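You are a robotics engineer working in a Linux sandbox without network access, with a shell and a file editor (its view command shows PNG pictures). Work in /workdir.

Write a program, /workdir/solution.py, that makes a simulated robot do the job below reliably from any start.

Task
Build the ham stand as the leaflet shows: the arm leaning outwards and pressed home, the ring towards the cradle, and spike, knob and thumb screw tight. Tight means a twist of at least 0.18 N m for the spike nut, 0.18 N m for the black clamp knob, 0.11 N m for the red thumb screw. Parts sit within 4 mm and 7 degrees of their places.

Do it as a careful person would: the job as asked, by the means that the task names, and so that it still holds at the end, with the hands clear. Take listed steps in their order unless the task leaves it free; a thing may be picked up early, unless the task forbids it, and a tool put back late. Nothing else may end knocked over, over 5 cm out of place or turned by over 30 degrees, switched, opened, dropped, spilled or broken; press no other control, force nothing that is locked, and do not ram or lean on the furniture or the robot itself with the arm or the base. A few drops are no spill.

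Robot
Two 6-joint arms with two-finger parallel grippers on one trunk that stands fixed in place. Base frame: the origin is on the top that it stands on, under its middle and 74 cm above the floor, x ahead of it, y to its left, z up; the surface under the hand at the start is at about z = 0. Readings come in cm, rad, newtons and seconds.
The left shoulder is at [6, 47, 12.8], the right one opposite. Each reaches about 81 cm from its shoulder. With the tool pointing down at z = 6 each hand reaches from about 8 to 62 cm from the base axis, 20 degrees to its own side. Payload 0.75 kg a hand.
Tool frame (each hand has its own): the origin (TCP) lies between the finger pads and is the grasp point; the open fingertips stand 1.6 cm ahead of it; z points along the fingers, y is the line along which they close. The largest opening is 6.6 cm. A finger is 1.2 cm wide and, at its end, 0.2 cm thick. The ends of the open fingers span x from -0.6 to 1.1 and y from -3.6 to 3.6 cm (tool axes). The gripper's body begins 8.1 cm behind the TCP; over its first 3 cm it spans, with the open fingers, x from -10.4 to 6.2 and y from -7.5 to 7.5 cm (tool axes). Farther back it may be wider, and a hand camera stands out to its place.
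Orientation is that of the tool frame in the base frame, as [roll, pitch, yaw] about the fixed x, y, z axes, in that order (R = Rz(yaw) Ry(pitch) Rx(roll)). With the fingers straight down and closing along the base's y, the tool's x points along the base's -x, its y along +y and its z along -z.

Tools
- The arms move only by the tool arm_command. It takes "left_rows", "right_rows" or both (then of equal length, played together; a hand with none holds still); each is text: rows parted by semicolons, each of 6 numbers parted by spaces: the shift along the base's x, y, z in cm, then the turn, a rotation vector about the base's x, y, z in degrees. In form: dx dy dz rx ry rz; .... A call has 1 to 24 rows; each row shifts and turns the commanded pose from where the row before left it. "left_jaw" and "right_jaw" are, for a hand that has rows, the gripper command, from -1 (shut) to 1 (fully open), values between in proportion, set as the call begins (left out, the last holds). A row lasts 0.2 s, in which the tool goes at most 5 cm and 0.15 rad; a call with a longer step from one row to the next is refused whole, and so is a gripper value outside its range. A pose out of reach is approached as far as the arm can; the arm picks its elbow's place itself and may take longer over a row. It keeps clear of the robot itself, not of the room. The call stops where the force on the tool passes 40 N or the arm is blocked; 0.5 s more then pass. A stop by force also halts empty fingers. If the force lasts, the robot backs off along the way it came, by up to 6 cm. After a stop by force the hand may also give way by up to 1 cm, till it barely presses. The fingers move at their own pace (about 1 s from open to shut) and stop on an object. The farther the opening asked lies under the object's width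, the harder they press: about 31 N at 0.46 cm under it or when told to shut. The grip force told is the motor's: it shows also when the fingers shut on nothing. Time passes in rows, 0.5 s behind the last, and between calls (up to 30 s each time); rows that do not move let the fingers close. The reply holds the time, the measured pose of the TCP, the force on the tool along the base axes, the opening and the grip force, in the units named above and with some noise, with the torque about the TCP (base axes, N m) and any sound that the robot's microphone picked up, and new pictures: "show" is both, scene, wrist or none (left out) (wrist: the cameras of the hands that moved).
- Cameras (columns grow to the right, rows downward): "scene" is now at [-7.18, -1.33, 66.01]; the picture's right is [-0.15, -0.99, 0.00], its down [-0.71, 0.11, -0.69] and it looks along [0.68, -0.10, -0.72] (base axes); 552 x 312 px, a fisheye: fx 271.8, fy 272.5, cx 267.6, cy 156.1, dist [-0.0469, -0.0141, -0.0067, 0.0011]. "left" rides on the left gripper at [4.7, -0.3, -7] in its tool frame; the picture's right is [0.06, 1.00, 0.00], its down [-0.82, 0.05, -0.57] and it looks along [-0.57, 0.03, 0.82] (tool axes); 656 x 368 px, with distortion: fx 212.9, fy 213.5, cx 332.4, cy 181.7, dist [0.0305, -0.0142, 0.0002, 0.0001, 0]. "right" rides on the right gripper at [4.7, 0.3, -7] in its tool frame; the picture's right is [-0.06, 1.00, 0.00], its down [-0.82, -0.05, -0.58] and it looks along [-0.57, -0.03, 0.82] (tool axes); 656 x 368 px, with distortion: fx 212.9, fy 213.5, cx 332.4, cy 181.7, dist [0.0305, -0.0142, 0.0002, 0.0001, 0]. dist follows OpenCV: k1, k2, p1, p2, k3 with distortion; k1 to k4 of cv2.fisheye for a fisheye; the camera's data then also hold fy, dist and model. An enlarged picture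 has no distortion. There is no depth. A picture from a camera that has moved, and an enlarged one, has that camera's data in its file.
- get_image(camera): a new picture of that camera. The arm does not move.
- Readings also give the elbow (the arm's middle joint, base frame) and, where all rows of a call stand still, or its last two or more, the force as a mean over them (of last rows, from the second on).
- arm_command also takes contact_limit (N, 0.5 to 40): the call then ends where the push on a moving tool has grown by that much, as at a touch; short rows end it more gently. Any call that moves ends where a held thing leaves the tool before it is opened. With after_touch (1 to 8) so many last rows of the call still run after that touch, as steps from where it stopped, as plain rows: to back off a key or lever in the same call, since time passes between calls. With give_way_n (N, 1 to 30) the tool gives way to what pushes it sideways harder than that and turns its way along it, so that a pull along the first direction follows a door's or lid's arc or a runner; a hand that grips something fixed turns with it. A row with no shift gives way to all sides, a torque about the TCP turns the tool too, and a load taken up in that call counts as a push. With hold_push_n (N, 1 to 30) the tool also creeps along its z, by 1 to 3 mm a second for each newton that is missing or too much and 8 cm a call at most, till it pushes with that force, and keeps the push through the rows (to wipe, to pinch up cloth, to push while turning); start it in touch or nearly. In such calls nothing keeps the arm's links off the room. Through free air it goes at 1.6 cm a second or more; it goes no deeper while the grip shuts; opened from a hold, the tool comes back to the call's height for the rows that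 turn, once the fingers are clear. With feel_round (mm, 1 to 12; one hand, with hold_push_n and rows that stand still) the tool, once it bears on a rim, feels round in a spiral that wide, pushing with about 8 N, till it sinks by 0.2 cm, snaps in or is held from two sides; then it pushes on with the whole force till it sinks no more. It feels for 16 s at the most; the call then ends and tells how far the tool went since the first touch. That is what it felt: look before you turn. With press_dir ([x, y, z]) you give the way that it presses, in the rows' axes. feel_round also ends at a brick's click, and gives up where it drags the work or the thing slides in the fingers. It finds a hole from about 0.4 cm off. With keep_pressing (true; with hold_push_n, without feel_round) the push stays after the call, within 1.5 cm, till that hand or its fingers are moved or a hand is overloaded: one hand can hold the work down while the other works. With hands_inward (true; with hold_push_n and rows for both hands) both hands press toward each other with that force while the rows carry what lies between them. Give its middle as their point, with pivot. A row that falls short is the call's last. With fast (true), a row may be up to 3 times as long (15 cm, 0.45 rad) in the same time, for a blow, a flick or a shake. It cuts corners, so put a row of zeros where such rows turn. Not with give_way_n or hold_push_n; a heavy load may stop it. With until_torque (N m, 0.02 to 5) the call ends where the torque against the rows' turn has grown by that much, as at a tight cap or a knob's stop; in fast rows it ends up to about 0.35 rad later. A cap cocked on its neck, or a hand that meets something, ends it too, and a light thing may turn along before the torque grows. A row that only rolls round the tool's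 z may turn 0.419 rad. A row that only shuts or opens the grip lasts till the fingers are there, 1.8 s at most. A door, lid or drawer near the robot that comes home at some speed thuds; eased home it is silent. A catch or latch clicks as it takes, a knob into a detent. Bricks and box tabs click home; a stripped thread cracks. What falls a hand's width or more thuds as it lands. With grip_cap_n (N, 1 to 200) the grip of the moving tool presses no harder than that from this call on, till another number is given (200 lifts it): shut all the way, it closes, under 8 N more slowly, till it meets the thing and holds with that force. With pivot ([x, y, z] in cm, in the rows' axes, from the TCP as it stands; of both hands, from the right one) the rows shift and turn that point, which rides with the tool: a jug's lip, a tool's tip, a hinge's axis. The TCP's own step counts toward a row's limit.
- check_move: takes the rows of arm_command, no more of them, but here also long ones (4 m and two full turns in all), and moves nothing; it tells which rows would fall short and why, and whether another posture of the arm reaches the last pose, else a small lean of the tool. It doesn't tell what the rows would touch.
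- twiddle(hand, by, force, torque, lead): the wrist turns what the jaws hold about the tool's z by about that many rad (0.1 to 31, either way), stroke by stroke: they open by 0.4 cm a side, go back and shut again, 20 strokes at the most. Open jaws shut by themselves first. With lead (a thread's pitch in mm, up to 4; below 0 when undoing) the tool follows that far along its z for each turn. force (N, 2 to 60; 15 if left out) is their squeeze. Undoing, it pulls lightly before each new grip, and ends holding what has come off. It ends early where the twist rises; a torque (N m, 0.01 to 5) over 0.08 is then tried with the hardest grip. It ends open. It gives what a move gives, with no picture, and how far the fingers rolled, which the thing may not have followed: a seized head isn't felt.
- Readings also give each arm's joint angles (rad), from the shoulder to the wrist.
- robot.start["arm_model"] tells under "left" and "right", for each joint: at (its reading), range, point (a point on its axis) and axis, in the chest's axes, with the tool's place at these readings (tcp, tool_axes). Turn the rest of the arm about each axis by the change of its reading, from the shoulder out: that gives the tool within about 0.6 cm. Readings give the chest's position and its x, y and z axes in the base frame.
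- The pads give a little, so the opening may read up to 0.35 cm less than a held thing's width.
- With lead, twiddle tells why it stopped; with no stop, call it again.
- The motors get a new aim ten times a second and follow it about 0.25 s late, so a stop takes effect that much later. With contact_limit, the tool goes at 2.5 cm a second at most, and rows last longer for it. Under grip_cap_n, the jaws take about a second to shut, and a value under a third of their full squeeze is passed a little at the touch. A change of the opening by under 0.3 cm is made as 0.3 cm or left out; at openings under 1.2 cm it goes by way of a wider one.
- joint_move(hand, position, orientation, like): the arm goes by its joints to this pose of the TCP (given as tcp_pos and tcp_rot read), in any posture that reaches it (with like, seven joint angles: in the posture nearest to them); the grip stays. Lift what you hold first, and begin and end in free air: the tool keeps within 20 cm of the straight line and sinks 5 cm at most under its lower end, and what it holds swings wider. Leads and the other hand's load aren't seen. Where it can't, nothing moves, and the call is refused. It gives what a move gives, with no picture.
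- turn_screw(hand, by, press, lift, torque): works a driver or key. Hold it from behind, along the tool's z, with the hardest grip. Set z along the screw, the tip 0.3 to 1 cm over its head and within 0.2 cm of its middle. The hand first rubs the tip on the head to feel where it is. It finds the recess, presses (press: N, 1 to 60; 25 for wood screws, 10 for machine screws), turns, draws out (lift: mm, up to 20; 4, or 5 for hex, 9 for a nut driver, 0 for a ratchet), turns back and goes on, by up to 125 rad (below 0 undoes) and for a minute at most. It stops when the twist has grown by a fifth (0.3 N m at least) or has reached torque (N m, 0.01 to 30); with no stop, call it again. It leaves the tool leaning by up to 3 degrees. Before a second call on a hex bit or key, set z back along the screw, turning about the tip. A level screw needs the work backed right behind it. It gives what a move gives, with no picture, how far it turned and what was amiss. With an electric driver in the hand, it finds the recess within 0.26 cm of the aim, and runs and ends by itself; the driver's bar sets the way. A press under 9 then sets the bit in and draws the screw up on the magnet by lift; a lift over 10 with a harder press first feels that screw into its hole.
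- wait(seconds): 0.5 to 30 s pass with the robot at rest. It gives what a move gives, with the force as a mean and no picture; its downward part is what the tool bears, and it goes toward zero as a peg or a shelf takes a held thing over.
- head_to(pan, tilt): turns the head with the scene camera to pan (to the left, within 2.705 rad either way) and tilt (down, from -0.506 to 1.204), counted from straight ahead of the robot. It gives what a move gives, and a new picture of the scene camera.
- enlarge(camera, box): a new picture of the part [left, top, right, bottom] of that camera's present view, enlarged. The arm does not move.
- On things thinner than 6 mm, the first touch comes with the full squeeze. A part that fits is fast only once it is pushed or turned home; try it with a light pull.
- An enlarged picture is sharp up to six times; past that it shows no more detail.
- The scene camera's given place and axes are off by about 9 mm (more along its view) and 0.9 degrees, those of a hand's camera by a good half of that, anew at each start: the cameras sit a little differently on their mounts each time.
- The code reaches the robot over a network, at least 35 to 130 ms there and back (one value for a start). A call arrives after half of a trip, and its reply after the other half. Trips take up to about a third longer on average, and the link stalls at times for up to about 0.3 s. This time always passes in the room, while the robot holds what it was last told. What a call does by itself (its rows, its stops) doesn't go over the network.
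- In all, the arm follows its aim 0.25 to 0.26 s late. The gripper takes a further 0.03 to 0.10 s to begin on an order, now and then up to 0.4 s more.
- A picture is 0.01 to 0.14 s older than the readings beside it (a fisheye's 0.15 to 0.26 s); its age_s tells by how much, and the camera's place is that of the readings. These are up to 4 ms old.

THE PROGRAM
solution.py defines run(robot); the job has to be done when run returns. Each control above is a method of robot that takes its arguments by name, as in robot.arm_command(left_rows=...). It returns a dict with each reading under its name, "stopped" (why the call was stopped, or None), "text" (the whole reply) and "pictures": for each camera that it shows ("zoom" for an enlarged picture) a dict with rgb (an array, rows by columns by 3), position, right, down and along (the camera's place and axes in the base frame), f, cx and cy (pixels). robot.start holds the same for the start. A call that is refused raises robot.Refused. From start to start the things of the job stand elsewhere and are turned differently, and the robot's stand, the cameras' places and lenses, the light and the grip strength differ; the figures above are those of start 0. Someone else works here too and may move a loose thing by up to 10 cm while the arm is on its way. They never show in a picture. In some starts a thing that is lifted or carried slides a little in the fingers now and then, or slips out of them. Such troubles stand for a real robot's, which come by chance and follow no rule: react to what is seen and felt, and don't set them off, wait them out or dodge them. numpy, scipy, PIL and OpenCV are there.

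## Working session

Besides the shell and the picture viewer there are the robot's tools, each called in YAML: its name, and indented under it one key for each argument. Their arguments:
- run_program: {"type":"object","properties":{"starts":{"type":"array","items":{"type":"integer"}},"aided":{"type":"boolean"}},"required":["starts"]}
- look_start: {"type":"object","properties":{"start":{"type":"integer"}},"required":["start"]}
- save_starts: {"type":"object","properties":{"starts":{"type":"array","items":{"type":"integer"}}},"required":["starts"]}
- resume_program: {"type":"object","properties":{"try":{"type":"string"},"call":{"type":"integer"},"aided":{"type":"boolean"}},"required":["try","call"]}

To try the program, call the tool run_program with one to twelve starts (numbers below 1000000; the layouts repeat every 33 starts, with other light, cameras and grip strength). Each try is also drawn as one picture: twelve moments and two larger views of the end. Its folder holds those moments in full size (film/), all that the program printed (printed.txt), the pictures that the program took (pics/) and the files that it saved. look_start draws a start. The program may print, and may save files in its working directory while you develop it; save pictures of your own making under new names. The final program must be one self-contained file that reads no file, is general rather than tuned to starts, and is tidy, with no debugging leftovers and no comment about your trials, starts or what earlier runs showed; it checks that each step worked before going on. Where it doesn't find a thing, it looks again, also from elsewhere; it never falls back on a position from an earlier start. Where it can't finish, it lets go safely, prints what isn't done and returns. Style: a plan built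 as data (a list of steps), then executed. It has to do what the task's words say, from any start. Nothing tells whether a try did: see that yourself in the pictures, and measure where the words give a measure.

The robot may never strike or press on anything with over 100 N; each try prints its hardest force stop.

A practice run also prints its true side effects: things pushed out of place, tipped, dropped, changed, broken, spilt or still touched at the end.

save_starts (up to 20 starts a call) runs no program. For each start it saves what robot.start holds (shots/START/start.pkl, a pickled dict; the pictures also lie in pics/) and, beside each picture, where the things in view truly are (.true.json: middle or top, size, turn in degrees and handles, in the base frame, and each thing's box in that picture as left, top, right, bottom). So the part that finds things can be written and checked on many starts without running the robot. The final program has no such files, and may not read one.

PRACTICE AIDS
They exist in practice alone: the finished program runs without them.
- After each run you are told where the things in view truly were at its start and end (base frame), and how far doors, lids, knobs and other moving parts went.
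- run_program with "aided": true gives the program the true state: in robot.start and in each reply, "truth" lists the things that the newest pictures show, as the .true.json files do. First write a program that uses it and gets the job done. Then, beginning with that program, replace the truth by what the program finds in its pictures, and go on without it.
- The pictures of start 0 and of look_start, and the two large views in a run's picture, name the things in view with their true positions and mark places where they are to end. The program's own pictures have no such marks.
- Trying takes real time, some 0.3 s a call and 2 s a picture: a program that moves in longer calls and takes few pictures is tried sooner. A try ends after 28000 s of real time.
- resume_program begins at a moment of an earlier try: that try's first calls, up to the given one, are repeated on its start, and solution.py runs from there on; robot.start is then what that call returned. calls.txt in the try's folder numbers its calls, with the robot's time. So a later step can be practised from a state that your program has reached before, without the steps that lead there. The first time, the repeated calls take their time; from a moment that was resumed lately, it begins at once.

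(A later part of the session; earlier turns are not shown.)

```bash
cd /workdir; cat src/75_planner.py src/80_skills.py
```

```text
# ---------------------------------------------------------------- planning where to hold a part and where to put it

STAND_OFF = 4.0     # how far the hand is drawn back to look at what it takes or has left


@dataclass
class Berth:
    """A pose in which a part stays when the hand lets go: on the table or in a seat."""
    place: np.ndarray
    seat: Seat = None
    cost: float = 0.0

    @property
    def rise(self):
        return self.seat.gates[0] + 0.8 if self.seat else 1.5


@dataclass
class Hold:
    """A hand's grasp on a part at a berth. The spin is a turn after which the part looks the same."""
    side: str
    grasp: Grasp
    spin: np.ndarray
    berth: Berth


def actual_grasp(world, name):
    side, in_hand = world.carrier[name], world.belief.poses[name]
    square = angle_between(in_hand[:3, 2], -Z) < 10 * DEG and np.linalg.norm(inv(in_hand)[:2, 3]) < 0.6
    return Grasp(inv(in_hand), world.openings[side], 0.0, square)


def free_spots(world, name, avoid=()):
    """Places on the table with room for a part, the roomiest first, well spread."""
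    spots = np.array(list(product(np.arange(10, 50, 2.0), np.arange(-56, 57, 2.0), [1.0])))
    room = distances(world.obstacles(ignore=[name]) + list(avoid), spots).min(axis=0) - KINDS[name].shape.radius
    chosen = []
    while room.max() > 1.5 and len(chosen) < 36:
        chosen.append((spots[room.argmax(), :2], 0.5 * max(0.0, 5 - room.max())))
        room[np.linalg.norm(spots - spots[room.argmax()], axis=1) < 6] = 0
    return chosen


def table_berths(world, name, ups, avoid=()):
    kind = KINDS[name]
    return [Berth(kind.rest(up, spot, yaw), None, cost + 3 * (kind.round and abs(up[2]) < 0.9))
            for spot, cost in free_spots(world, name, avoid) for up in ups
            for yaw in ([0] if kind.round and abs(up[2]) > 0.9 else np.arange(12) * np.pi / 6)]


def seat_berth(world, seat, cost=0.0):
    return Berth(world.place(seat.carrier) @ seat.place, seat, cost)


class Regrasps:
    """Finds the easiest way, by one grasp or several, from where a part is to one of the goals."""

    def __init__(self, world, name, start, goals, stops, grasps=None):
        self.name, self.kind, self.berths, self.goals = name, KINDS[name], [start] + goals + stops, len(goals)
        self.holder = world.carrier[name] if start is None else None
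        self.grasps = (grasps or self.kind.grasps) + ([actual_grasp(world, name)] if start is None else [])
        self.spins = spins(Z, np.arange(self.kind.turns) * 2 * np.pi / self.kind.turns)
        self.tools = self.spins[None] @ np.array([grasp.tool for grasp in self.grasps])[:, None]
        self.boxes, self.over_table = world.obstacles(ignore=[name]), {}
        self.costs = np.array([self.ease(berth) for berth in self.berths], np.float32)
        if start is None:
            self.costs[0, list(SIDES).index(self.holder), -1] = 0

    def ease(self, berth):
        """For each hand, grasp and spin: how awkward the arm's posture is at this berth."""
        costs = np.full((2, *self.tools.shape[:2]), np.inf)
        if berth is None:
            return costs
        level = tuple(berth.place[2].round(3))
        if level not in self.over_table:
            heights = berth.place[2] @ self.tools
            corners = np.array([np.pad(hand_corners(grasp.opening), ((0, 0), (0, 1)), constant_values=1)
                                for grasp in self.grasps])
            lowest = heights @ corners.transpose(0, 2, 1) - 0.4 * (corners[:, None, :, 2] < -5)
            self.over_table[level] = (lowest.min(axis=2) > 0.02) & (heights[..., 2] < -0.3)
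        usable = self.over_table[level]
        if berth.seat and berth.seat.torque:
            usable = usable & np.array([grasp.square for grasp in self.grasps])[:, None]
        tools = berth.place @ self.tools[usable]
        tilt = np.arccos(np.clip(-tools[:, 2, 2], -1, 1))
        for index, side in enumerate(SIDES):
            if np.linalg.norm(berth.place[:3, 3] - shoulder(side)) < 82:
                joints = joints_for(side, np.array([tools, shift(z=berth.rise) @ tools, tools @ shift(z=-STAND_OFF)]))
                spare = (leeway(joints) + [[0], [0], [0.08]]).min(axis=0)
                cost = 12 * np.maximum(0.3 - spare, 0) + 2 * tilt ** 2 + 0.1 * joints[0, :, 5] ** 2 + joints[0, :, 3] ** 2
                costs[index][usable] = np.where(spare > 0.02, cost, np.inf)
        return costs

    def crowding(self, hold):
        """The added cost of things near the hand."""
        tool = hold.berth.place @ hold.spin @ hold.grasp.tool
        joints = joints_for(hold.side, np.array([tool, tool @ shift(z=-STAND_OFF), shift(z=hold.berth.rise) @ tool]))
        space = Space(hold.side, self.boxes, hold.grasp.opening)
        room = space.room(joints[0])
        if room > -0.05:
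            room = min(room, *(space.room(others) for others in joints[1:]))
        return np.inf if room < -0.05 else 4 * max(0.0, 1.2 - room) + 10 * max(0.0, 0.3 - room)

    def cheapest(self, best):
        """The cost of the cheapest way, and its holds as (berth, hand and grasp)."""
        extra = np.tile([8 + grasp.cost for grasp in self.grasps], 2)
        stay = np.array([berth.cost if berth else 0 for berth in self.berths])
        reached, rounds, found = np.r_[0, np.full(len(best) - 1, np.inf)], [], (np.inf, None)
        for _ in range(4 if len(best) > self.goals + 1 else 1):
            picks = reached[:, None] + best
            puts = picks.min(axis=0) + extra + best
            rounds.append((picks.argmin(axis=0), puts.argmin(axis=1)))
            reached = np.r_[np.inf, (puts.min(axis=1) + stay)[1:]]
            berth = 1 + reached[1:1 + self.goals].argmin()
            if reached[berth] < found[0]:
                found = (reached[berth], [])
                for sources, grasps in rounds[::-1]:
                    found[1][:0] = [(sources[grasps[berth]], grasps[berth]), (berth, grasps[berth])]
                    berth = sources[grasps[berth]]
            reached[1:1 + self.goals] = np.inf
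            if reached.min() + 8 > found[0]:
                break
        return found

    def solve(self):
        """The cost and the holds. What stands near a hold is only looked at once the hold seems worth having."""
        costs = self.costs.reshape(len(self.berths), -1, self.kind.turns)
        best, checked = costs.min(axis=2), np.zeros(costs.shape, bool)
        checked[0] = self.holder is not None
        while True:
            total, way = self.cheapest(best)
            if way is None:
                return np.inf, []
            holds, sure = [], True
            for berth, option in way:
                side, grasp = list(SIDES)[option // len(self.grasps)], self.grasps[option % len(self.grasps)]
                while True:
                    spin = costs[berth, option].argmin()
                    hold = Hold(side, grasp, self.spins[spin], self.berths[berth])
                    if checked[berth, option, spin] or np.isinf(costs[berth, option, spin]):
                        break
                    costs[berth, option, spin] += self.crowding(hold)
                    checked[berth, option, spin] = True
                sure &= costs[berth, option, spin] < best[berth, option] + 0.2
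                best[berth, option] = costs[berth, option, spin]
                holds.append(hold)
            if sure:
                return total, holds


def plan_holds(world, name, goals, avoid=()):
    """The holds that bring a part to one of the goals: where it is taken, where it is put, and so on."""
    kind, carrier = KINDS[name], world.carrier[name]
    lodgings = HOLDER_SEATS.get(name, []) if 'holder' in world.carrier else []
    start = None if carrier in SIDES else Berth(world.place(name), world.seats.get(name))
    up = min(kind.rests, key=lambda rest: angle_between(rest, world.place(name)[2, :3]))
    cost, holds = Regrasps(world, name, start, goals, []).solve()
    for ups, enough in (({tuple(up), tuple(kind.rests[0])}, 19), (kind.rests, np.inf)):
        if cost >= enough:
            stops = table_berths(world, name, np.array(list(ups)), avoid) + [seat_berth(world, seat) for seat in lodgings]
            cost, holds = Regrasps(world, name, start, goals, stops).solve()
    if not holds:
        raise Trouble(f'no hand can bring the {name} to its place')
    return holds


# ---------------------------------------------------------------- handling

class Lost(Trouble):
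    """A thing is not where it was believed to be."""


def facing(yaw, tilt=0.0):
    """The tool's axes with the fingers down, the camera on the side of yaw, and tilted towards it."""
    return rot(Z * yaw) @ rot(X * np.pi) @ rot(Y * tilt)


class Worker:
    """Takes parts and puts them where they belong."""

    def __init__(self, robot):
        self.robot, self.world = robot, World()
        self.belief = self.world.belief
        self.hands = {side: Hand(robot, self.world, side) for side in SIDES}
        self.eyes = Eyes(robot, self.world, self.hands)
        self.parked = set()

    def park(self, hand):
        if hand.side not in self.parked:
            hand.travel(pose((24, 50 * SIDES[hand.side], 32), facing(np.pi)), margin=3)
            self.parked.add(hand.side)

    def use(self, side):
        """The hand of this side, with the other one out of its way."""
        for hand in self.hands.values():
            if hand.side != side:
                self.park(hand)
        self.parked.discard(side)
        return self.hands[side]

    def look_at(self, hand, name, border=1.0):
        view = self.eyes.shoot(hand.side, apply(self.world.place(name), KINDS[name].cloud), border)
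        if not self.eyes.observe(view, name):
            raise Lost(name)

    def pick(self, name, hold):
        hand, grasp = self.use(hold.side), hold.grasp

        def tool(back=0.0):
            return self.world.place(name) @ hold.spin @ grasp.tool @ shift(z=-back)

        hand.travel(tool(STAND_OFF), grasp.opening)
        self.look_at(hand, name, 1.5)
        hand.slide(tool(1.0 + max(0.0, TIP - 0.5)))
        hand.settle(tool(1.0 + max(0.0, TIP - 0.5)), within=0.15)
        self.look_at(hand, name)
        hand.slide(tool(0.3))
        hand.settle(tool())
        hand.jaw(0)
        if not -0.45 < hand.opening - grasp.width < 0.3:
            print('width', hand.opening, grasp.width)
        self.world.seats.pop(name, None)
        self.world.take(name, hand.side, inv(hold.spin @ grasp.tool))
        hand.slide(shift(z=hold.berth.rise) @ hand.tool)
        self.look_at(hand, name)

    def put(self, name, hold):
        hand, berth = self.use(hold.side), hold.berth

        def tool(height, twist=0.0):
            place = self.world.place(berth.seat.carrier) @ berth.seat.place if berth.seat else berth.place
            return shift(z=height) @ place @ turn(Z * twist) @ hold.spin @ inv(self.belief.poses[name])

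        if berth.seat and berth.seat.torque:
            first, last = self.stroke(hand, name, berth.seat, hold.grasp)
            hold.spin = turn(Z * first)
        if berth.seat:
            self.sight(hand, name, berth, tool(berth.rise))
            self.insert(hand, name, berth.seat, tool)
            if berth.seat.torque:
                height = self.height_of(name, berth.seat) - 0.4
                hand.drive(hand.joints_to(np.array([tool(height + LEAD * twist, twist)
                                                    for twist in np.linspace(0, last - first, 12)])))
                self.note(name, berth.seat, 'started %.2f' % (first - last))
        else:
            hand.travel(tool(berth.rise))
            self.world.may_slip(name)
            self.look_at(hand, name)
            hand.slide(tool(0.3))
            hand.settle(tool(0.3), self.world.place(name)[:3, 3], 0.15)
            hand.push(tool(-0.12))
        return tool

    def let_go(self, hand, name, hold):
        seat, place = hold.berth.seat, self.world.place(name)
        hand.jaw(min(WIDEST, hand.opening + 1.5))
        if seat and seat.torque:
            self.world.seat(name, seat, inv(self.world.seat_place(seat)) @ place)
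        elif seat:
            self.world.seat(name, seat, hold.spin)
        else:
            up = min(KINDS[name].rests, key=lambda rest: angle_between(rest, place[2, :3]))
            self.world.lay(name, KINDS[name].settled(place, up), 0.15, 2 * DEG)
        hand.tally()
        hand.slide(hand.tool @ shift(z=-STAND_OFF))
        if seat and seat.carrier == 'arm':
            self.world.may_sag()
            view = self.eyes.shoot(hand.side, apply(self.world.place('ring'), KINDS['ring'].cloud), 2)
            for part in dict.fromkeys(('ring', name)):
                print(part, self.eyes.observe(view, part), self.world.off_seat(part) / np.repeat([1, DEG], 3))
        else:
            self.look_at(hand, name)

    def sight(self, hand, name, berth, hover):
        """Looks at the part and its seat together, from as near to the hovering pose as a clear view allows."""
        seat = berth.seat
        gate = apply(berth.place, seat.gates[0] * Z)
        marks = gate + np.r_[circle(0.8, 0, 6), circle(0.8, -1.2, 6)] * [1, 1, seat.carrier != 'holder']
        fingers = [shape.moved(shift(y=sign * hand.opening / 2)) for sign, shape in FINGERS.items()]
        blockers = fingers + [KINDS[name].shape.moved(self.belief.poses[name])]
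        space, best = hand.space(), (-np.inf, hover)
        for x, y, z in product(range(-8, 9), range(-6, 7, 2), (0.3, 2)):
            tool = shift(*(hover[:3, :2] @ [x, y] * [1, 1, 0] + z * Z)) @ hover
            local = apply(inv(tool), marks)
            hidden = np.any([shape.hides(LENS[:3, 3], local) for shape in blockers], axis=0)
            merit = -12 * hidden.mean() - np.linalg.norm([x, y, z]) / 2
            if merit > best[0]:
                joints = joints_for(hand.side, tool)
                if leeway(joints) > 0 and space.room(joints) > 0.7:
                    best = merit, tool
        hand.travel(best[1])
        self.world.may_slip(name)
        held = apply(self.world.place(name), KINDS[name].cloud)
        near = [other for other in self.world.carrier if other != name and self.world.root(other) == self.world.root(seat.carrier)]
        view = self.eyes.shoot(hand.side, np.r_[held, marks, marks - 2 * Z], 1.0)
        if not self.eyes.observe(view, name):
            raise Lost(name)
        for other in near:
            self.eyes.observe(view, other)

    def height_of(self, name, seat):
        return (inv(self.world.seat_place(seat)) @ self.world.place(name))[2, 3]

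    def insert(self, hand, name, seat, tool):
        hand.slide(tool(seat.gates[0] + 0.8))
        for gate in seat.gates:
            if self.height_of(name, seat) < gate - 0.3:
                continue
            hand.slide(tool(gate + 0.35))
            hand.settle(tool(gate + 0.35), self.world.place(name)[:3, 3], (0.06, 0.06, 0.15))
            self.note(name, seat, 'over gate')
            hand.push(tool(gate - 0.6), 0.3)
            self.note(name, seat, 'through gate %.2f' % (gate - 0.6))
            if not seat.torque and self.height_of(name, seat) > gate - 0.3:
                for _ in range(2):
                    hand.send(np.zeros((3, 6)), hold_push_n=6, feel_round=3, press_dir=[0, 0, -1])
                    hand.aim = hand.goal = hand.joints
                    self.note(name, seat, 'felt')
                    if self.height_of(name, seat) < gate - 0.25:
                        break
        if not seat.torque:
            hand.push(tool(-0.2), 0.8)
            self.note(name, seat, 'down')

    def stroke(self, hand, name, seat, grasp):
        """From where to where the hand can turn a part clockwise on its seat."""
        twists = np.arange(-36, 36) * 5 * DEG
        place = self.world.place(seat.carrier) @ seat.place
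        joints = joints_for(hand.side, place @ spins(Z, twists) @ grasp.tool)
        order = np.argsort(joints[:, 5])
        space = Space(hand.side, self.world.obstacles(hand.side, [name]), grasp.width + 0.9)
        free = [leeway(q) > 0.03 and space.room(q) > 0.1 for q in joints[order]]
        edges = np.flatnonzero(np.diff(np.r_[0, free, 0])).reshape(-1, 2)
        if not len(edges):
            raise Trouble(f'there is no room to turn the {name}')
        first, last = max(edges, key=lambda edge: edge[1] - edge[0])
        return twists[order[first]], twists[order[first]] - (last - first - 1) * 5 * DEG

    def press(self, name):
        berth = Berth(self.world.place(name))
        hold = Regrasps(self.world, name, berth, [berth], [], PRESSES).solve()[1][0]
        hand = self.use(hold.side)

        def tool(height):
            return shift(z=height) @ self.world.place(name) @ hold.grasp.tool

        hand.travel(tool(STAND_OFF), hold.grasp.opening)
        self.look_at(hand, name)
        hand.slide(tool(0.7))
        hand.settle(tool(0.7))
        hand.push(tool(-0.1))
        for force in (15, 28):
            hand.send(np.zeros((8, 6)), hold_push_n=force, press_dir=[0, 0, -1])
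            print('press', hand.reply[hand.side + '_mean force'], hand.reply.get('heard'))
        hand.aim = hand.goal = hand.joints
        hand.slide(tool(STAND_OFF))
        self.world.seat(name, SEATS[name])
        self.look_at(hand, name)

    def tighten(self, name):
        seat, kind = SEATS[name], KINDS[name]
        berth = Berth(self.world.place(name), seat)
        hold = Regrasps(self.world, name, berth, [berth], []).solve()[1][0]
        hand, grasp = self.use(hold.side), hold.grasp
        first, last = self.stroke(hand, name, seat, grasp)
        opening, period = grasp.width + 0.9, 1e-3 if kind.round else 2 * np.pi / kind.turns

        def tool(twist, lift=0.0):
            height = self.height_of(name, seat) + lift
            return self.world.seat_place(seat) @ shift(z=height) @ turn(Z * twist) @ grasp.tool

        def arc(start, end, lead=0.0):
            return hand.joints_to(np.array([tool(twist, lead * (twist - start))
                                            for twist in np.linspace(start, end, 2 + int(abs(end - start) / 0.3))[1:]]))

        def twist_now():
            yaw = heading((inv(self.world.seat_place(seat)) @ hand.tool @ inv(grasp.tool))[:3, 0])
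            return (first + last) / 2 + wrap(yaw - (first + last) / 2)

        def grip_twist():
            return first - (first + 0.1 - heading(self.belief.poses[name][:3, 0])) % period + 0.1 * (not kind.round)

        hand.travel(tool(grip_twist(), STAND_OFF), opening)
        self.look_at(hand, name)
        hand.slide(tool(grip_twist(), 0.5))
        turned = 0.0
        for count in range(90):
            start = grip_twist()
            hand.settle(tool(start))
            hand.jaw(0, grip_cap_n=12)
            op = hand.opening
            stopped = hand.drive(arc(start, last, LEAD), until_torque=0.1)
            tight = (stopped or hand.twist() > 0.1) and self.draw_up(hand, seat.torque)
            angle = twist_now() - start
            print('  stroke', count, '%.2f' % angle, 'h %.2f' % self.height_of(name, seat), 'T %.2f' % hand.twist(), 'op', op, hand.opening, tight)
            hand.jaw(opening, grip_cap_n=200)
            hand.tally()
            self.belief.poses[name] = self.belief.poses[name] @ shift(z=LEAD * angle) @ turn(Z * angle)
            self.belief.loosen(name, spread((0, 0, 0.3 * LEAD * angle), (0, 0, 0.03)))
            if tight:
                break
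            hand.follow(arc(twist_now(), grip_twist()))
            turned -= angle
            if turned > 12:
                turned = 0.0
                self.belief.loosen(name, spread((0, 0, 0.1), 0))
                self.look_at(hand, name)
        hand.slide(shift(z=STAND_OFF) @ hand.tool)
        self.look_at(hand, name)
        print(name, self.world.off_seat(name) / np.repeat([1, DEG], 3))

    def draw_up(self, hand, torque):
        """Turns on in small steps with the full grip. True if the twist has reached the torque with some to spare."""
        hand.jaw(0, grip_cap_n=200)
        twists = []
        for _ in range(16):
            if hand.joints[5] > HIGHEST[5] + 0.08:
                break
            hand.command([hand.aim + 0.035 * np.eye(6)[5]])
            twists.append(hand.twist())
            if len(twists) > 1 and np.mean(twists[-2:]) > 1.5 * torque + 0.02 or len(twists) > 7 and max(twists) < 0.08:
                break
        print('   twists', np.round(twists, 2))
        return len(twists) > 1 and np.mean(twists[-2:]) > 1.15 * torque + 0.04

    def note(self, name, seat, text):
        rel = inv(self.world.place(seat.carrier) @ seat.place) @ self.world.place(name)
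        hand = self.hands[self.world.carrier[name]]
        print('  ', name, text, rel[:3, 3], 'axis', (rel[:2, 2] / DEG).round(1), 'yaw %.1f' % (heading(rel[:3, 0]) / DEG),
              'F', hand.reply[hand.side + '_force'], hand.reply[hand.side + '_ft_torque'], 'op', hand.opening)
```

```bash
cd /workdir; cat dev/dbg.py dev/x0.py dev/x5.py dev/build.sh dev/plantest.py dev/log.py dev/tools.py dev/lay.py dev/mont.py; ls runs tmp
```

```text
# ---- development aids (not part of the final program)
import pickle, time, json, os
np.set_printoptions(precision=2, suppress=True, linewidth=220)
SHOTS = [0]; CALLS = [0]; KEEP = True
class Counted:
    """counts the calls, and saves the world at marks so that a try can be resumed"""
    def __init__(self, robot): self.r = robot; self.start = robot.start; self.Refused = robot.Refused
    def __getattr__(self, n):
        f = getattr(self.r, n)
        def g(**k):
            CALLS[0] += 1; r = f(**k); self.last = r
            if r.get('stopped'): print('   STOPPED', r['stopped'][:110])
            for l in r.get('text', '').split('\n'):
                if 'sound' in l or 'heard' in l: print('   SOUND', CALLS[0], l)
            return r
        return g
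def mark(w, tag):
    d = dict(world=w.world.__dict__, belief=w.belief.__dict__, hands={s: {k: v for k, v in h.__dict__.items() if k not in ('robot', 'world', 'reply')} for s, h in w.hands.items()},
             wide={c: v.__dict__ for c, v in w.eyes.wide.items()}, extra={k: v for k, v in w.__dict__.items() if k not in ('robot', 'world', 'belief', 'hands', 'eyes')}, calls=CALLS[0], shots=SHOTS[0])
    d['world'] = {k: v for k, v in d['world'].items() if k != 'belief'}
    d['world']['seats'] = {n: s.__dict__ for n, s in w.world.seats.items()}
    pickle.dump(d, open(f'mark_{CALLS[0]}.pkl', 'wb')); print(f'== mark {CALLS[0]}: {tag}')
def restore(w, path):
    d = pickle.load(open(path, 'rb')); w.world.__dict__.update(d['world']); w.belief.__dict__.update(d['belief']); w.__dict__.update(d['extra'])
    w.world.seats = {n: Seat(**s) for n, s in w.world.seats.items()}
    for s, h in w.hands.items(): h.__dict__.update(d['hands'][s])
    for c, v in d['wide'].items(): w.eyes.wide[c] = View.__new__(View); w.eyes.wide[c].__dict__.update(v)
    CALLS[0] = d['calls']; SHOTS[0] = d['shots']
_match = Eyes.match
def match_dbg(self, view, shape, chain, blockers, *a, **k):
    prior = self.world.belief.locate(chain); r = _match(self, view, shape, chain, blockers, *a, **k)
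    name = next((n for n, kind in KINDS.items() if kind.shape is shape), 'fingers')
    if not hasattr(view, 'n'):
        SHOTS[0] += 1; view.n = SHOTS[0]; view.im = (255 * (view.rgb[..., ::-1] / 255.) ** .7).astype('uint8'); view.k = 0
    if r is not None:
        ch = r.update[2]
        print(f'   #{view.n} {view.source} {name} sup {r.support:.2f} surp {r.surprise:.1f} d', ch[:3], (ch[3:] / DEG).round(1))
        p = nudge(prior, ch); pts, _ = view.outline(shape, p, blockers, count=250)
        for a in view.project(apply(p, pts)):
            cv2.circle(view.im, (int(round(a[0] * 16)), int(round(a[1] * 16))), 12, [(255, 255, 0), (255, 0, 255), (0, 255, 255), (0, 255, 0)][view.k % 4], -1, cv2.LINE_AA, 4)
        view.k += 1; cv2.putText(view.im, f'#{view.n} {name} {r.support:.2f} {r.surprise:.1f}', (3, 14 * view.k), 0, .45, (255, 0, 0), 1)
        pickle.dump(dict(rgb=view.rgb, focal=view.focal, middle=view.middle, dist=view.dist, fisheye=view.fisheye, camera=view.camera, place=p, prior=prior, cov=r.update[1], name=name, source=view.source,
                         carrier=dict(self.world.carrier), places={n: self.world.place(n) for n in list(self.world.carrier) + list(SIDES)}, joints=dict(self.world.joints), openings=dict(self.world.openings)), open(f'v{view.n:03d}_{name}.pkl', 'wb')) if KEEP else None
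    cv2.imwrite(f'v{view.n:03d}.jpg', view.im)
    return r
Eyes.match = match_dbg
def start_truth():
    s = int(os.getcwd().split('start')[-1].split('_')[0]) % 33
    return {t['name'].split()[-1]: t for c in ('scene', 'left', 'right') for t in json.load(open(f'/workdir/shots/{s}/pics/000_{c}.true.json'))['things']}
def show(h):
    t=h.berth.place@h.spin@h.grasp.tool
    return '%s(%s%2.0f,%3.0f t%2.0f)'%(h.side[0],h.berth.seat.carrier[0]+' ' if h.berth.seat else '',*t[:2,3],np.degrees(np.arccos(np.clip(-t[2,2],-1,1))))
LOG = []
_send = Hand.send
def send_dbg(self, rows, opening=None, **o):
    before = dict(q0=self.joints, aim0=self.aim); r = _send(self, rows, opening, **o); p = self.reply; s = self.side
    LOG.append(dict(before, n=CALLS[0], side=s, rows=np.array(rows), opening=opening, o=o, q=self.joints, goal=self.goal, told=self.told, stopped=r, held=self.world.held_by(s),
                    w=np.r_[p[s + '_force'], p[s + '_ft_torque']], mean=p.get(s + '_mean force'), op=self.opening))
    return r
Hand.send = send_dbg
def dump(): pickle.dump(LOG, open('log.pkl', 'wb'))
def extra_text(r): return ' | '.join(l for l in r['text'].split('\n') if not l.startswith(('left_', 'right_', 'clock', 'chest', 'head')))
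def resumed(robot, path):
    r = Counted(robot); r.start = pickle.load(open('/workdir/shots/0/start.pkl', 'rb')); w = Worker(r); restore(w, '/workdir/runs/' + path + '.pkl'); return w
def lay_truth(w, sigma=0.3):
    world = w.world
    for n, t in start_truth().items():
        if n == 'leaflet':
            f = pose(np.r_[t['centre'][:2], 0], rot(Z * (t['yaw'] + 90) * DEG))
            world.furniture += [box(19.3 * (1 - k / 4), 42, 0, 26.5 * (k + 1) / 4, 19.3 * k / 8, f) for k in range(4)]
            continue
        k = KINDS[n]; up = Z if t['tilt'] < 45 else leaning(103) if n == 'screw' else Y
        world.lay(n, k.rest(up, np.array(t['centre'][:2]), t['yaw'] * DEG), sigma, 2 * DEG, (0.3 if up is Z else 1.5) * DEG)
def calibrate(w):
    rng = np.random.default_rng(0)
    for s in SIDES: w.eyes.observe_fingers(w.eyes.wide[s])
    for s in SIDES:
        h = w.use(s); n = 0; base = w.world.place('base')
        while n < 4:
            target = apply(base, [rng.uniform(-12, 12), 0, 2]); R = rot(np.r_[rng.normal(0, .4, 2), 0]) @ facing(rng.uniform(0, 6.28))
            tool = pose(target - R @ (np.array([4.7, 0, -7]) + rng.uniform(20, 26) * unit(np.array([-.4, 0, .9]))), R); q = joints_for(s, tool)
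            if leeway(q) < .1 or h.space().room(q) < 2.9: continue
            h.travel(tool, margin=3); n += 1
            v = w.eyes.shoot(s); w.eyes.observe(v, 'base')
            if n < 3: w.eyes.observe_fingers(v)
    w.park(h)
    for n in ('nut',):
        c = apply(w.world.place(n), KINDS[n].shape.centre); v = w.eyes.shoot('scene', c[None], 5); k = KINDS[n]
        G = seek(k.shape, [k.rest(Y, c[:2], a) for a in np.arange(0, 6.28, .15)], v, 2)
        p = max((fit(k.shape, g, spread(.8, (.03, .03, .2)), [v]) for g in G), key=lambda r: r[2])[0]
        w.world.lay(n, k.rest(Y, c[:2], heading(k.settled(p, Y)[:3, 0])), .3, 8 * DEG, 1.5 * DEG)
def bring(w, name, stop=False):
    seat = SEATS[name]
    for _ in range(8):
        holds = plan_holds(w.world, name, [seat_berth(w.world, seat)])
        print(name, 'plan', ' '.join(show(h) for h in holds[w.world.carrier[name] in SIDES:]))
        if w.world.carrier[name] not in SIDES:
            w.pick(name, holds[0]); mark(w, 'picked ' + name); continue
        tool = w.put(name, holds[1]); hand = w.hands[holds[1].side]
        if holds[1].berth.seat is seat and stop: return hand, holds[1], tool
        w.let_go(hand, name, holds[1]); mark(w, 'put ' + name)
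        if holds[1].berth.seat is seat: return
def run(robot):
    w = Worker(Counted(robot)); lay_truth(w); calibrate(w)
    try:
        bring(w, 'arm'); w.press('arm'); mark(w, 'pressed')
        for n in ('ring', 'washer', 'knob'): bring(w, n)
        w.tighten('knob'); mark(w, 'knob tight')
        w.world.seat('ring', SEATS['ring']); w.world.seat('washer', SEATS['washer'])
        bring(w, 'screw'); w.tighten('screw')
    except Trouble as e:
        print('TROUBLE', repr(e))
    dump(); print('.' * 900)
#!/bin/bash
# usage: build.sh [dev files appended after src]
cd /workdir; cat src/*.py "$@" > solution.py; python -m py_compile solution.py && wc -l solution.py; rm -rf __pycache__
exec(open('/workdir/dev/tools.py').read())
def truth(s): return {t['name'].split()[-1]: t for c in ('scene', 'left', 'right') for t in json.load(open(f'/workdir/shots/{s}/pics/000_{c}.true.json'))['things']}
def leaflet_boxes(c,yaw):
    f=pose(np.r_[c[:2],0],rot(Z*(yaw+90)*DEG))
    return [box(19.3*(1-k/4),42,0,26.5*(k+1)/4,19.3*k/8,f) for k in range(4)]
def world_of(s):
    w=World()
    for n,t in truth(s).items():
        if n=='leaflet': w.furniture+=leaflet_boxes(t['centre'],t['yaw']);continue
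        k=KINDS[n];up=Z if t['tilt']<45 else leaning(103) if n=='screw' else Y
        w.lay(n,k.rest(up,np.array(t['centre'][:2]),t['yaw']*DEG),.3,2*DEG)
    return w
def show(h):
    t=h.berth.place@h.spin@h.grasp.tool
    return '%s(%s%2.0f,%3.0f t%2.0f)'%(h.side[0],h.berth.seat.carrier[0]+' ' if h.berth.seat else '',*t[:2,3],np.degrees(np.arccos(np.clip(-t[2,2],-1,1))))
def assemble(w,s):
    for n,seat in SEATS.items():
        t0=time.time()
        try: r=' '.join(show(h) for h in plan_holds(w,n,[seat_berth(w,seat)]))
        except Trouble as e: r='FAIL'
        print(s,n,r,'%.1fs'%(time.time()-t0),flush=True)
        w.carrier[n]=seat.carrier;w.belief.put(n,seat.place,spread(.03,.01));w.seats[n]=seat
if __name__=='__main__':
    for s in map(int,sys.argv[1:]): assemble(world_of(s),s)
exec(open('/workdir/dev/tools.py').read())
np.set_printoptions(precision=2)
L=pickle.load(open(f'runs/{sys.argv[1]}/log.pkl','rb'));a,b=map(int,sys.argv[2:4])
for e in L:
    if a<=e['n']<=b: print(e['n'],e['side'][0],len(e['rows']),'cmd',e['rows'].sum(0)[:3],'at',e['told'][:3,3],'F',e['w'][:3].round(0),'T',e['w'][3:],'op',e['op'],e['o'] or '',(e['stopped'] or '')[:40])
import glob,pickle,sys,json,time
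for f in sorted(glob.glob('/workdir/src/*.py')): exec(compile(open(f).read(),f,'exec'))
np.set_printoptions(precision=3, suppress=True, linewidth=200)
def draw(view,items,k=1,gamma=0.7,crop=None,blockers=()):
    im=(255*(view.rgb[...,::-1]/255.)**gamma).astype('uint8');im=cv2.resize(im,None,fx=k,fy=k,interpolation=cv2.INTER_CUBIC)
    allp=[]
    for i,(s,p) in enumerate(items):
        pts,_=view.outline(s,p,blockers,count=500);u=(view.project(apply(p,pts))+.5)*k-.5;allp.append(u)
        for a in u: cv2.circle(im,(int(round(a[0]*16)),int(round(a[1]*16))),10,[(255,255,0),(255,0,255),(0,255,255),(0,255,0)][i%4],-1,cv2.LINE_AA,4)
    if crop is not None and len(np.vstack(allp)):
        u=np.vstack(allp);lo=np.maximum(u.min(0)-crop,0).astype(int);hi=(u.max(0)+crop).astype(int);im=im[lo[1]:hi[1],lo[0]:hi[0]]
    return im
def sheet(name,ims,cols,h=None):
    if h: ims=[cv2.resize(i,(max(1,int(i.shape[1]*h/i.shape[0])),h),interpolation=cv2.INTER_AREA if h<i.shape[0] else cv2.INTER_CUBIC) for i in ims]
    rows=[]
    for k in range(0,len(ims),cols):
        H=max(i.shape[0] for i in ims[k:k+cols]);rows.append(np.hstack([np.pad(i,((0,H-i.shape[0]),(0,2),(0,0))) for i in ims[k:k+cols]]))
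    W=max(r.shape[1] for r in rows);cv2.imwrite(name,np.vstack([np.pad(r,((0,2),(0,W-r.shape[1]),(0,0))) for r in rows]))
def label(im,t,y=14):
    cv2.putText(im,t,(3,y),0,0.45,(0,0,0),3);cv2.putText(im,t,(3,y),0,0.45,(0,255,255),1);return im
def close(n,run='006_start0'): return View(pickle.load(open(f'/workdir/runs/{run}/{n}.pkl','rb'))[0])
def ortho(view,plane,x0,x1,y0,y1,k=60,gamma=.6):
    """picture rectified onto the xy plane of a pose, with a cm grid"""
    xs=np.arange(x0,x1,1/k);ys=np.arange(y1,y0,-1/k);g=np.stack(np.meshgrid(xs,ys),-1);P=apply(plane,np.dstack([g,0*g[...,0]]))
    im=(255*(view.sample(view.project(P),view.rgb)[...,::-1]/255.)**gamma).astype('uint8').copy()
    for x in range(int(np.ceil(x0)),int(x1)+1):
        for y in range(int(np.ceil(y0)),int(y1)+1): cv2.drawMarker(im,(int(round((x-x0)*k)),int(round((y1-y)*k))),(255,255,0),0,7)
        cv2.putText(im,str(x),(int((x-x0)*k)-4,12),0,.4,(0,255,255),1)
    for y in range(int(np.ceil(y0)),int(y1)+1): cv2.putText(im,str(y),(2,int((y1-y)*k)+4),0,.4,(0,255,255),1)
    return im
def saved(f):
    d=pickle.load(open(f,'rb'));c=d['camera']
    v=View(dict(rgb=d['rgb'],f=d['focal'][0],fy=d['focal'][1],cx=d['middle'][0],cy=d['middle'][1],dist=d['dist'],model='fisheye' if d['fisheye'] else '',position=c[:3,3],right=c[:3,0],down=c[:3,1],along=c[:3,2]))
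    w=World();w.joints=d['joints'];w.openings=d['openings'];w.carrier=d['carrier'];w.place=lambda n:d['places'][n]
    return v,d,w
import json,pickle,numpy as np
from collections import defaultdict
T=defaultdict(dict)
for s in range(33):
    for c in ['scene','left','right']:
        for t in json.load(open(f'shots/{s}/pics/000_{c}.true.json'))['things']:
            T[s][t['name']]=t
L=np.array([6,47]);R=np.array([6,-47])
if __name__=='__main__':
  for s in range(33):
    b=T[s]['slate stand base'];c=np.array(b['centre'][:2]);a=np.radians(b['yaw']);u=np.array([np.cos(a),np.sin(a)])
    st=c-12*u;so=c+14*u
    d=lambda p:'%2.0f/%2.0f'%(np.linalg.norm(p-L),np.linalg.norm(p-R))
    print('%2d'%s,'yaw%5.0f'%b['yaw'],'stud',st.round().astype(int),d(st),'sock',so.round().astype(int),d(so),'|',' '.join(n.split()[-1][:4]+' '+d(np.array(t['centre'][:2])) for n,t in sorted(T[s].items(),key=lambda x:x[0].split()[-1]) if n not in('slate stand base','leaflet')))
  for n in T[0]:
    P=np.array([T[s][n]['centre'] for s in range(33) if n in T[s]])
    print(n,P.min(0),P.max(0),{tuple(T[s][n]['size'])+(T[s][n]['tilt'],) for s in range(33) if n in T[s]})
import sys,cv2,numpy as np
out,cols,size=sys.argv[1],int(sys.argv[2]),int(sys.argv[3]);fs=sys.argv[4:]
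ims=[]
for f in fs:
    im=cv2.imread(f)
    if im is None: continue
    k=size/im.shape[0];im=cv2.resize(im,None,fx=k,fy=k,interpolation=cv2.INTER_AREA if k<1 else cv2.INTER_CUBIC)
    cv2.putText(im,f.split('/')[-1][:-4],(3,14),0,0.5,(0,255,255),1);ims.append(im)
rows=[np.hstack([cv2.resize(i,(i.shape[1],size)) for i in ims[k:k+cols]]) for k in range(0,len(ims),cols)]
W=max(r.shape[1] for r in rows)
cv2.imwrite(out,np.vstack([np.pad(r,((0,0),(0,W-r.shape[1]),(0,0))) for r in rows]))
runs:
003_start11
004_start0
005_start0
006_start0
007_start0
008_start31
010_start0
010_start14
010_start2
010_start8
011_start25
011_start31
011_start4
012_start31
012_start4
013_start4
014_start0
014_start9
015_start8
016_start8
017_start4
017_start8
018_start8
019_start8
020_start8
021_start8
022_start8
023_start4
023_start8

tmp:
a.png
anchor.pkl
b.png
cal1.pkl
fit_arm.pkl
fit_base.pkl
fit_cradle.pkl
fit_dish.pkl
fit_finger.pkl
fit_holder.pkl
fit_knob.pkl
fit_nut.pkl
fit_ring.pkl
fit_screw.pkl
fit_spacer.pkl
fit_washer.pkl
l.png
m0.png
m1.png
m2.png
t.py
tab.txt
```

View /workdir/start0/pics/000_scene.png

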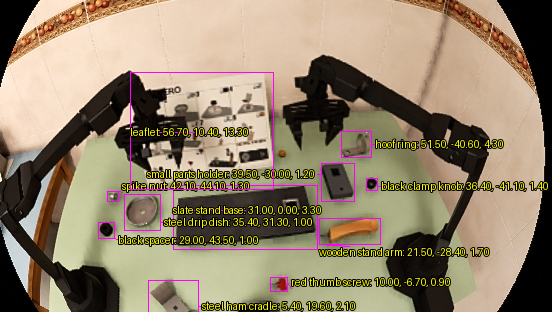

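```bash
cd /workdir; ls runs/023_start8 | head -30; ls runs/023_start8/film; tail -40 runs/023_start8/printed.txt | cut -c1-220; tail -3 runs/023_start8/calls.txt; python dev/lay.py | cut -c1-230 | head -34
```

```text
calls.txt
film
film.png
log.pkl
mark_109.pkl
mark_119.pkl
mark_132.pkl
mark_150.pkl
mark_225.pkl
mark_52.pkl
mark_63.pkl
mark_74.pkl
mark_86.pkl
mark_99.pkl
pics
printed.txt
solution.py
v001.jpg
v001_fingers.pkl
v002.jpg
v002_fingers.pkl
v003.jpg
v003_base.pkl
v003_fingers.pkl
v004.jpg
v004_base.pkl
v004_fingers.pkl
v005.jpg
v005_base.pkl
v006.jpg
00_0s.png
01_27s.png
02_46s.png
03_72s.png
04_96s.png
05_116s.png
06_150s.png
07_179s.png
08_228s.png
09_285s.png
10_335s.png
11_409s.png
washer True [ -0.04  -0.     0.91  -0.93 -15.44  -4.61]
== mark 119: put washer
knob plan r(47,-32 t 0) r(a 26,-16 t 0)
   #28 right knob sup 0.61 surp 2.6 d [ 0.09  0.12 -0.15] [0.5 2.3 1.3]
   #29 right knob sup 0.60 surp 1.4 d [ 0.01 -0.03  0.02] [-0.3  0.8  0.2]
   #30 right knob sup 0.56 surp 0.6 d [-0.03 -0.02  0.07] [0.4 0.  0.1]
== mark 132: picked knob
knob plan r(a 26,-16 t 0)
   #31 right knob sup 0.60 surp 0.8 d [-0.   -0.03  0.02] [ 0.1 -0.5 -0.9]
   #31 right ring sup 0.79 surp 0.7 d [ 0.03 -0.08 -0.01] [-0.2 -0.1 -0. ]
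   #31 right washer sup 0.78 surp 1.6 d [-0.03 -0.05  0.02] [ 0.1 -1.1 -0.1]
   #31 right arm sup 0.78 surp 1.8 d [0.03 0.06 0.  ] [-0.2 -0.1  0. ]
   knob over gate [ 0.04 -0.03  1.39] axis [0.  0.2] yaw -125.4 F [-6.0, -8.7, -6.1] [0.08, -0.2, 0.03] op 3.24
   knob through gate 0.43 [-0.07 -0.    0.69] axis [ 0.3 -0.3] yaw -125.0 F [2.8, 4.8, 13.4] [-0.29, 0.23, -0.02] op 3.24
   knob started 5.67 [-0.08 -0.02  0.54] axis [0.7 0.6] yaw -89.8 F [5.8, 9.2, 4.6] [-0.02, 0.11, 0.06] op 3.24
   #32 right ring sup 0.80 surp 0.7 d [-0.02  0.01 -0.16] [ 4.5 -0.1 -0.6]
ring True [ -0.06  -0.01   0.35  -0.05 -11.5   -0.56]
   #32 right knob sup 0.67 surp 0.8 d [ 0.03 -0.06 -0.03] [-0.2 -0.5 -0.4]
knob True [ -0.05  -0.01   0.53  -0.66   0.28 -90.11]
== mark 150: put knob
   #33 right knob sup 0.60 surp 1.0 d [-0.   -0.02  0.05] [-0.6  0.1 -0. ]
  stroke 0 -5.67 h 0.54 T 0.06 op 3.31 3.31 False
  stroke 1 -5.67 h 0.43 T 0.09 op 3.31 3.31 False
  stroke 2 -5.67 h 0.32 T 0.05 op 3.31 3.31 False
   #34 right knob sup 0.66 surp 0.7 d [ 0.01 -0.06  0.02] [-0.4 -0.5 -0.1]
  stroke 3 -5.66 h 0.22 T 0.06 op 3.28 3.28 False
   STOPPED stopped in row 11 (right hand): the torque grew by the amount asked; the commanded pose is now the measured on
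   twists [0.13 0.27 0.53]
  stroke 4 -3.28 h 0.10 T 0.53 op 3.28 3.24 True
   #35 right knob sup 0.59 surp 1.5 d [ 0.09  0.07 -0.06] [ 0.5 -1.2 -0.4]
knob [  -0.06   -0.      0.01   -0.36    0.41 -137.56]
== mark 225: knob tight
screw plan r(45,-24 t32) r(48,-56 t32) r(48,-58 t53) r(h 32,-30 t50) r(h 30,-30 t 0) r(r 26,-11 t 0)
   #36 right screw sup 0.65 surp 1.6 d [-0.03  0.   -0.18] [-0.7 -0.2 -0.5]
   #37 right screw sup 0.61 surp 2.0 d [ 0.01 -0.06 -0.  ] [ 0.2 -0.1 -0.1]
   STOPPED stopped in row 1 (right hand): the force on the tool passed its limit at 45 N (the readings are from after the
width 4.13 3.4
   #38 right screw sup 0.36 surp 3.8 d [-0.24 -0.27  0.4 ] [-8.2 -4.3 -2.1]
TROUBLE Lost('screw')
............................................................................................................................................................................................................................
238 408.2 s arm_command
239 409.2 s arm_command
240 409.3 s enlarge
 0 yaw  -90 stud [31 12] 43/64 sock [ 31 -14] 66/41 | arm 77/24 crad 27/67 dish 33/84 hold 84/38 knob 93/31 nut 36/98 ring 99/46 scre 54/40 spac 23/93 wash 78/57
 1 yaw  -90 stud [36 -3] 58/53 sock [ 36 -29] 82/35 | arm 112/24 crad 63/34 dish 41/69 hold 100/39 knob 72/24 nut 64/63 ring 90/16 scre 104/56 spac 52/87 wash 81/23
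 2 yaw   98 stud [36 -7] 62/50 sock [33 19] 39/71 | arm 70/24 crad 29/102 dish 46/92 hold 79/40 knob 47/49 nut 29/65 ring 92/25 scre 75/29 spac 33/87 wash 55/40
 3 yaw   96 stud [ 45 -16] 74/50 sock [42 10] 52/67 | arm 101/41 crad 34/60 dish 45/85 hold 91/40 knob 57/50 nut 33/67 ring 72/28 scre 95/14 spac 16/86 wash 62/41
 4 yaw  -90 stud [36  7] 50/62 sock [ 36 -19] 72/41 | arm 106/34 crad 26/79 dish 41/80 hold 89/41 knob 64/31 nut 54/86 ring 86/23 scre 96/33 spac 55/101 wash 94/54
 5 yaw  -85 stud [34  1] 54/55 sock [ 36 -25] 78/37 | arm 69/28 crad 49/47 dish 36/78 hold 93/34 knob 91/16 nut 29/91 ring 107/25 scre 103/33 spac 52/81 wash 108/39
 6 yaw   93 stud [27 -4] 55/48 sock [26 22] 32/72 | arm 80/43 crad 19/88 dish 51/80 hold 91/40 knob 81/25 nut 49/92 ring 70/32 scre 93/28 spac 58/61 wash 91/17
 7 yaw  -90 stud [36 -3] 58/53 sock [ 36 -29] 82/35 | arm 110/29 crad 28/68 dish 40/68 hold 100/39 knob 82/53 nut 54/77 ring 79/19 scre 111/43 spac 44/93 wash 100/21
 8 yaw  -90 stud [26 12] 40/62 sock [ 26 -14] 64/39 | arm 66/49 crad 28/67 dish 32/82 hold 82/33 knob 89/44 nut 45/85 ring 97/16 scre 81/45 spac 26/95 wash 72/24
 9 yaw  -91 stud [34 19] 40/72 sock [34 -7] 61/49 | arm 91/34 crad 18/82 dish 39/57 hold 79/40 knob 85/23 nut 27/106 ring 65/32 scre 76/19 spac 28/67 wash 80/60
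10 yaw  143 stud [35 -2] 57/54 sock [14 14] 34/61 | arm 86/17 crad 21/82 dish 38/96 hold 82/44 knob 89/38 nut 28/85 ring 70/30 scre 67/40 spac 24/97 wash 97/42
11 yaw  -90 stud [36 -3] 58/53 sock [ 36 -29] 82/35 | arm 94/24 crad 32/63 dish 50/72 hold 100/39 knob 112/41 nut 44/68 ring 73/25 scre 106/28 spac 50/46 wash 103/14
12 yaw   32 stud [17 -6] 54/43 sock [39  8] 51/64 | arm 79/49 crad 20/75 dish 22/98 hold 86/42 knob 76/39 nut 43/78 ring 97/32 scre 81/17 spac 34/72 wash 79/28
13 yaw  -90 stud [31  7] 47/60 sock [ 31 -19] 71/38 | arm 71/53 crad 53/41 dish 43/78 hold 89/36 knob 79/23 nut 29/70 ring 77/18 scre 98/14 spac 28/88 wash 84/42
14 yaw  -25 stud [18 -1] 49/48 sock [ 41 -12] 69/50 | arm 109/40 crad 34/69 dish 50/75 hold 91/40 knob 76/33 nut 38/95 ring 75/24 scre 83/45 spac 18/80 wash 82/33
15 yaw  -90 stud [36  7] 50/62 sock [ 36 -19] 72/41 | arm 79/17 crad 27/69 dish 51/82 hold 91/40 knob 90/25 nut 23/84 ring 64/32 scre 99/31 spac 47/53 wash 69/61
16 yaw   78 stud [22 -4] 54/45 sock [27 21] 33/71 | arm 74/45 crad 49/109 dish 52/95 hold 82/44 knob 58/60 nut 38/93 ring 70/31 scre 66/57 spac 54/73 wash 85/20
17 yaw    0 stud [19 -2] 51/47 sock [45 -2] 63/59 | arm 89/31 crad 24/88 dish 56/93 hold 82/44 knob 88/18 nut 43/94 ring 70/30 scre 88/41 spac 35/90 wash 93/42
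18 yaw  -90 stud [36 12] 46/66 sock [ 36 -14] 68/45 | arm 75/54 crad 27/97 dish 53/94 hold 86/42 knob 77/28 nut 56/107 ring 91/22 scre 93/36 spac 37/58 wash 99/55
19 yaw   79 stud [33 -9] 62/47 sock [38 17] 44/72 | arm 90/35 crad 30/65 dish 49/98 hold 79/40 knob 70/30 nut 26/76 ring 70/24 scre 55/41 spac 15/92 wash 96/22
20 yaw  -90 stud [26 17] 36/67 sock [26 -9] 59/43 | arm 79/46 crad 19/84 dish 45/93 hold 77/36 knob 52/43 nut 27/103 ring 79/17 scre 67/49 spac 29/91 wash 61/55
21 yaw  -10 stud [15 -7] 55/41 sock [ 41 -12] 69/50 | arm 96/27 crad 33/62 dish 37/91 hold 93/34 knob 77/26 nut 24/73 ring 100/48 scre 85/42 spac 41/73 wash 107/16
22 yaw  -33 stud [20 11] 38/60 sock [41 -3] 61/56 | arm 98/38 crad 20/81 dish 49/97 hold 82/44 knob 88/25 nut 35/102 ring 70/28 scre 73/37 spac 24/98 wash 89/17
23 yaw -165 stud [39 -1] 58/56 sock [14 -8] 56/40 | arm 110/37 crad 34/68 dish 46/83 hold 91/40 knob 86/29 nut 36/80 ring 86/19 scre 77/32 spac 35/89 wash 104/30
24 yaw  -90 stud [26 17] 36/67 sock [26 -9] 59/43 | arm 54/62 crad 29/65 dish 37/107 hold 77/36 knob 64/50 nut 25/85 ring 76/20 scre 89/37 spac 16/81 wash 66/30
25 yaw  -90 stud [36  7] 50/62 sock [ 36 -19] 72/41 | arm 81/30 crad 28/69 dish 54/93 hold 91/40 knob 96/31 nut 63/69 ring 109/41 scre 83/14 spac 34/71 wash 101/52
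26 yaw  145 stud [ 36 -19] 72/41 sock [15 -4] 52/44 | arm 104/51 crad 36/62 dish 57/91 hold 100/39 knob 81/17 nut 48/74 ring 87/27 scre 89/37 spac 29/74 wash 115/35
27 yaw   26 stud [ 17 -11] 60/37 sock [41  0] 59/58 | arm 104/29 crad 26/71 dish 36/73 hold 91/40 knob 108/52 nut 57/77 ring 78/29 scre 88/29 spac 35/85 wash 100/29
28 yaw  -95 stud [22  9] 41/59 sock [ 20 -17] 65/34 | arm 66/56 crad 25/77 dish 44/76 hold 91/40 knob 81/29 nut 34/89 ring 93/22 scre 83/52 spac 45/97 wash 106/34
29 yaw  -90 stud [26 17] 36/67 sock [26 -9] 59/43 | arm 79/25 crad 43/84 dish 35/103 hold 77/36 knob 72/44 nut 28/88 ring 90/46 scre 80/22 spac 15/81 wash 48/48
30 yaw    0 stud [ 20 -12] 61/37 sock [ 46 -12] 71/53 | arm 61/63 crad 47/54 dish 56/93 hold 86/42 knob 78/23 nut 31/76 ring 79/31 scre 94/38 spac 33/86 wash 99/29
31 yaw  -90 stud [36 17] 42/71 sock [36 -9] 64/48 | arm 88/39 crad 19/82 dish 43/94 hold 82/44 knob 81/29 nut 54/75 ring 59/41 scre 77/49 spac 32/68 wash 68/59
32 yaw  -90 stud [36 17] 42/71 sock [36 -9] 64/48 | arm 89/61 crad 37/60 dish 19/79 hold 82/44 knob 76/22 nut 21/90 ring 75/31 scre 93/48 spac 32/106 wash 52/49
slate stand base [ 21.3 -15.    3.3] [43.6  8.1  3.3] {(38.0, 15.0, 6.5, 0)}
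```

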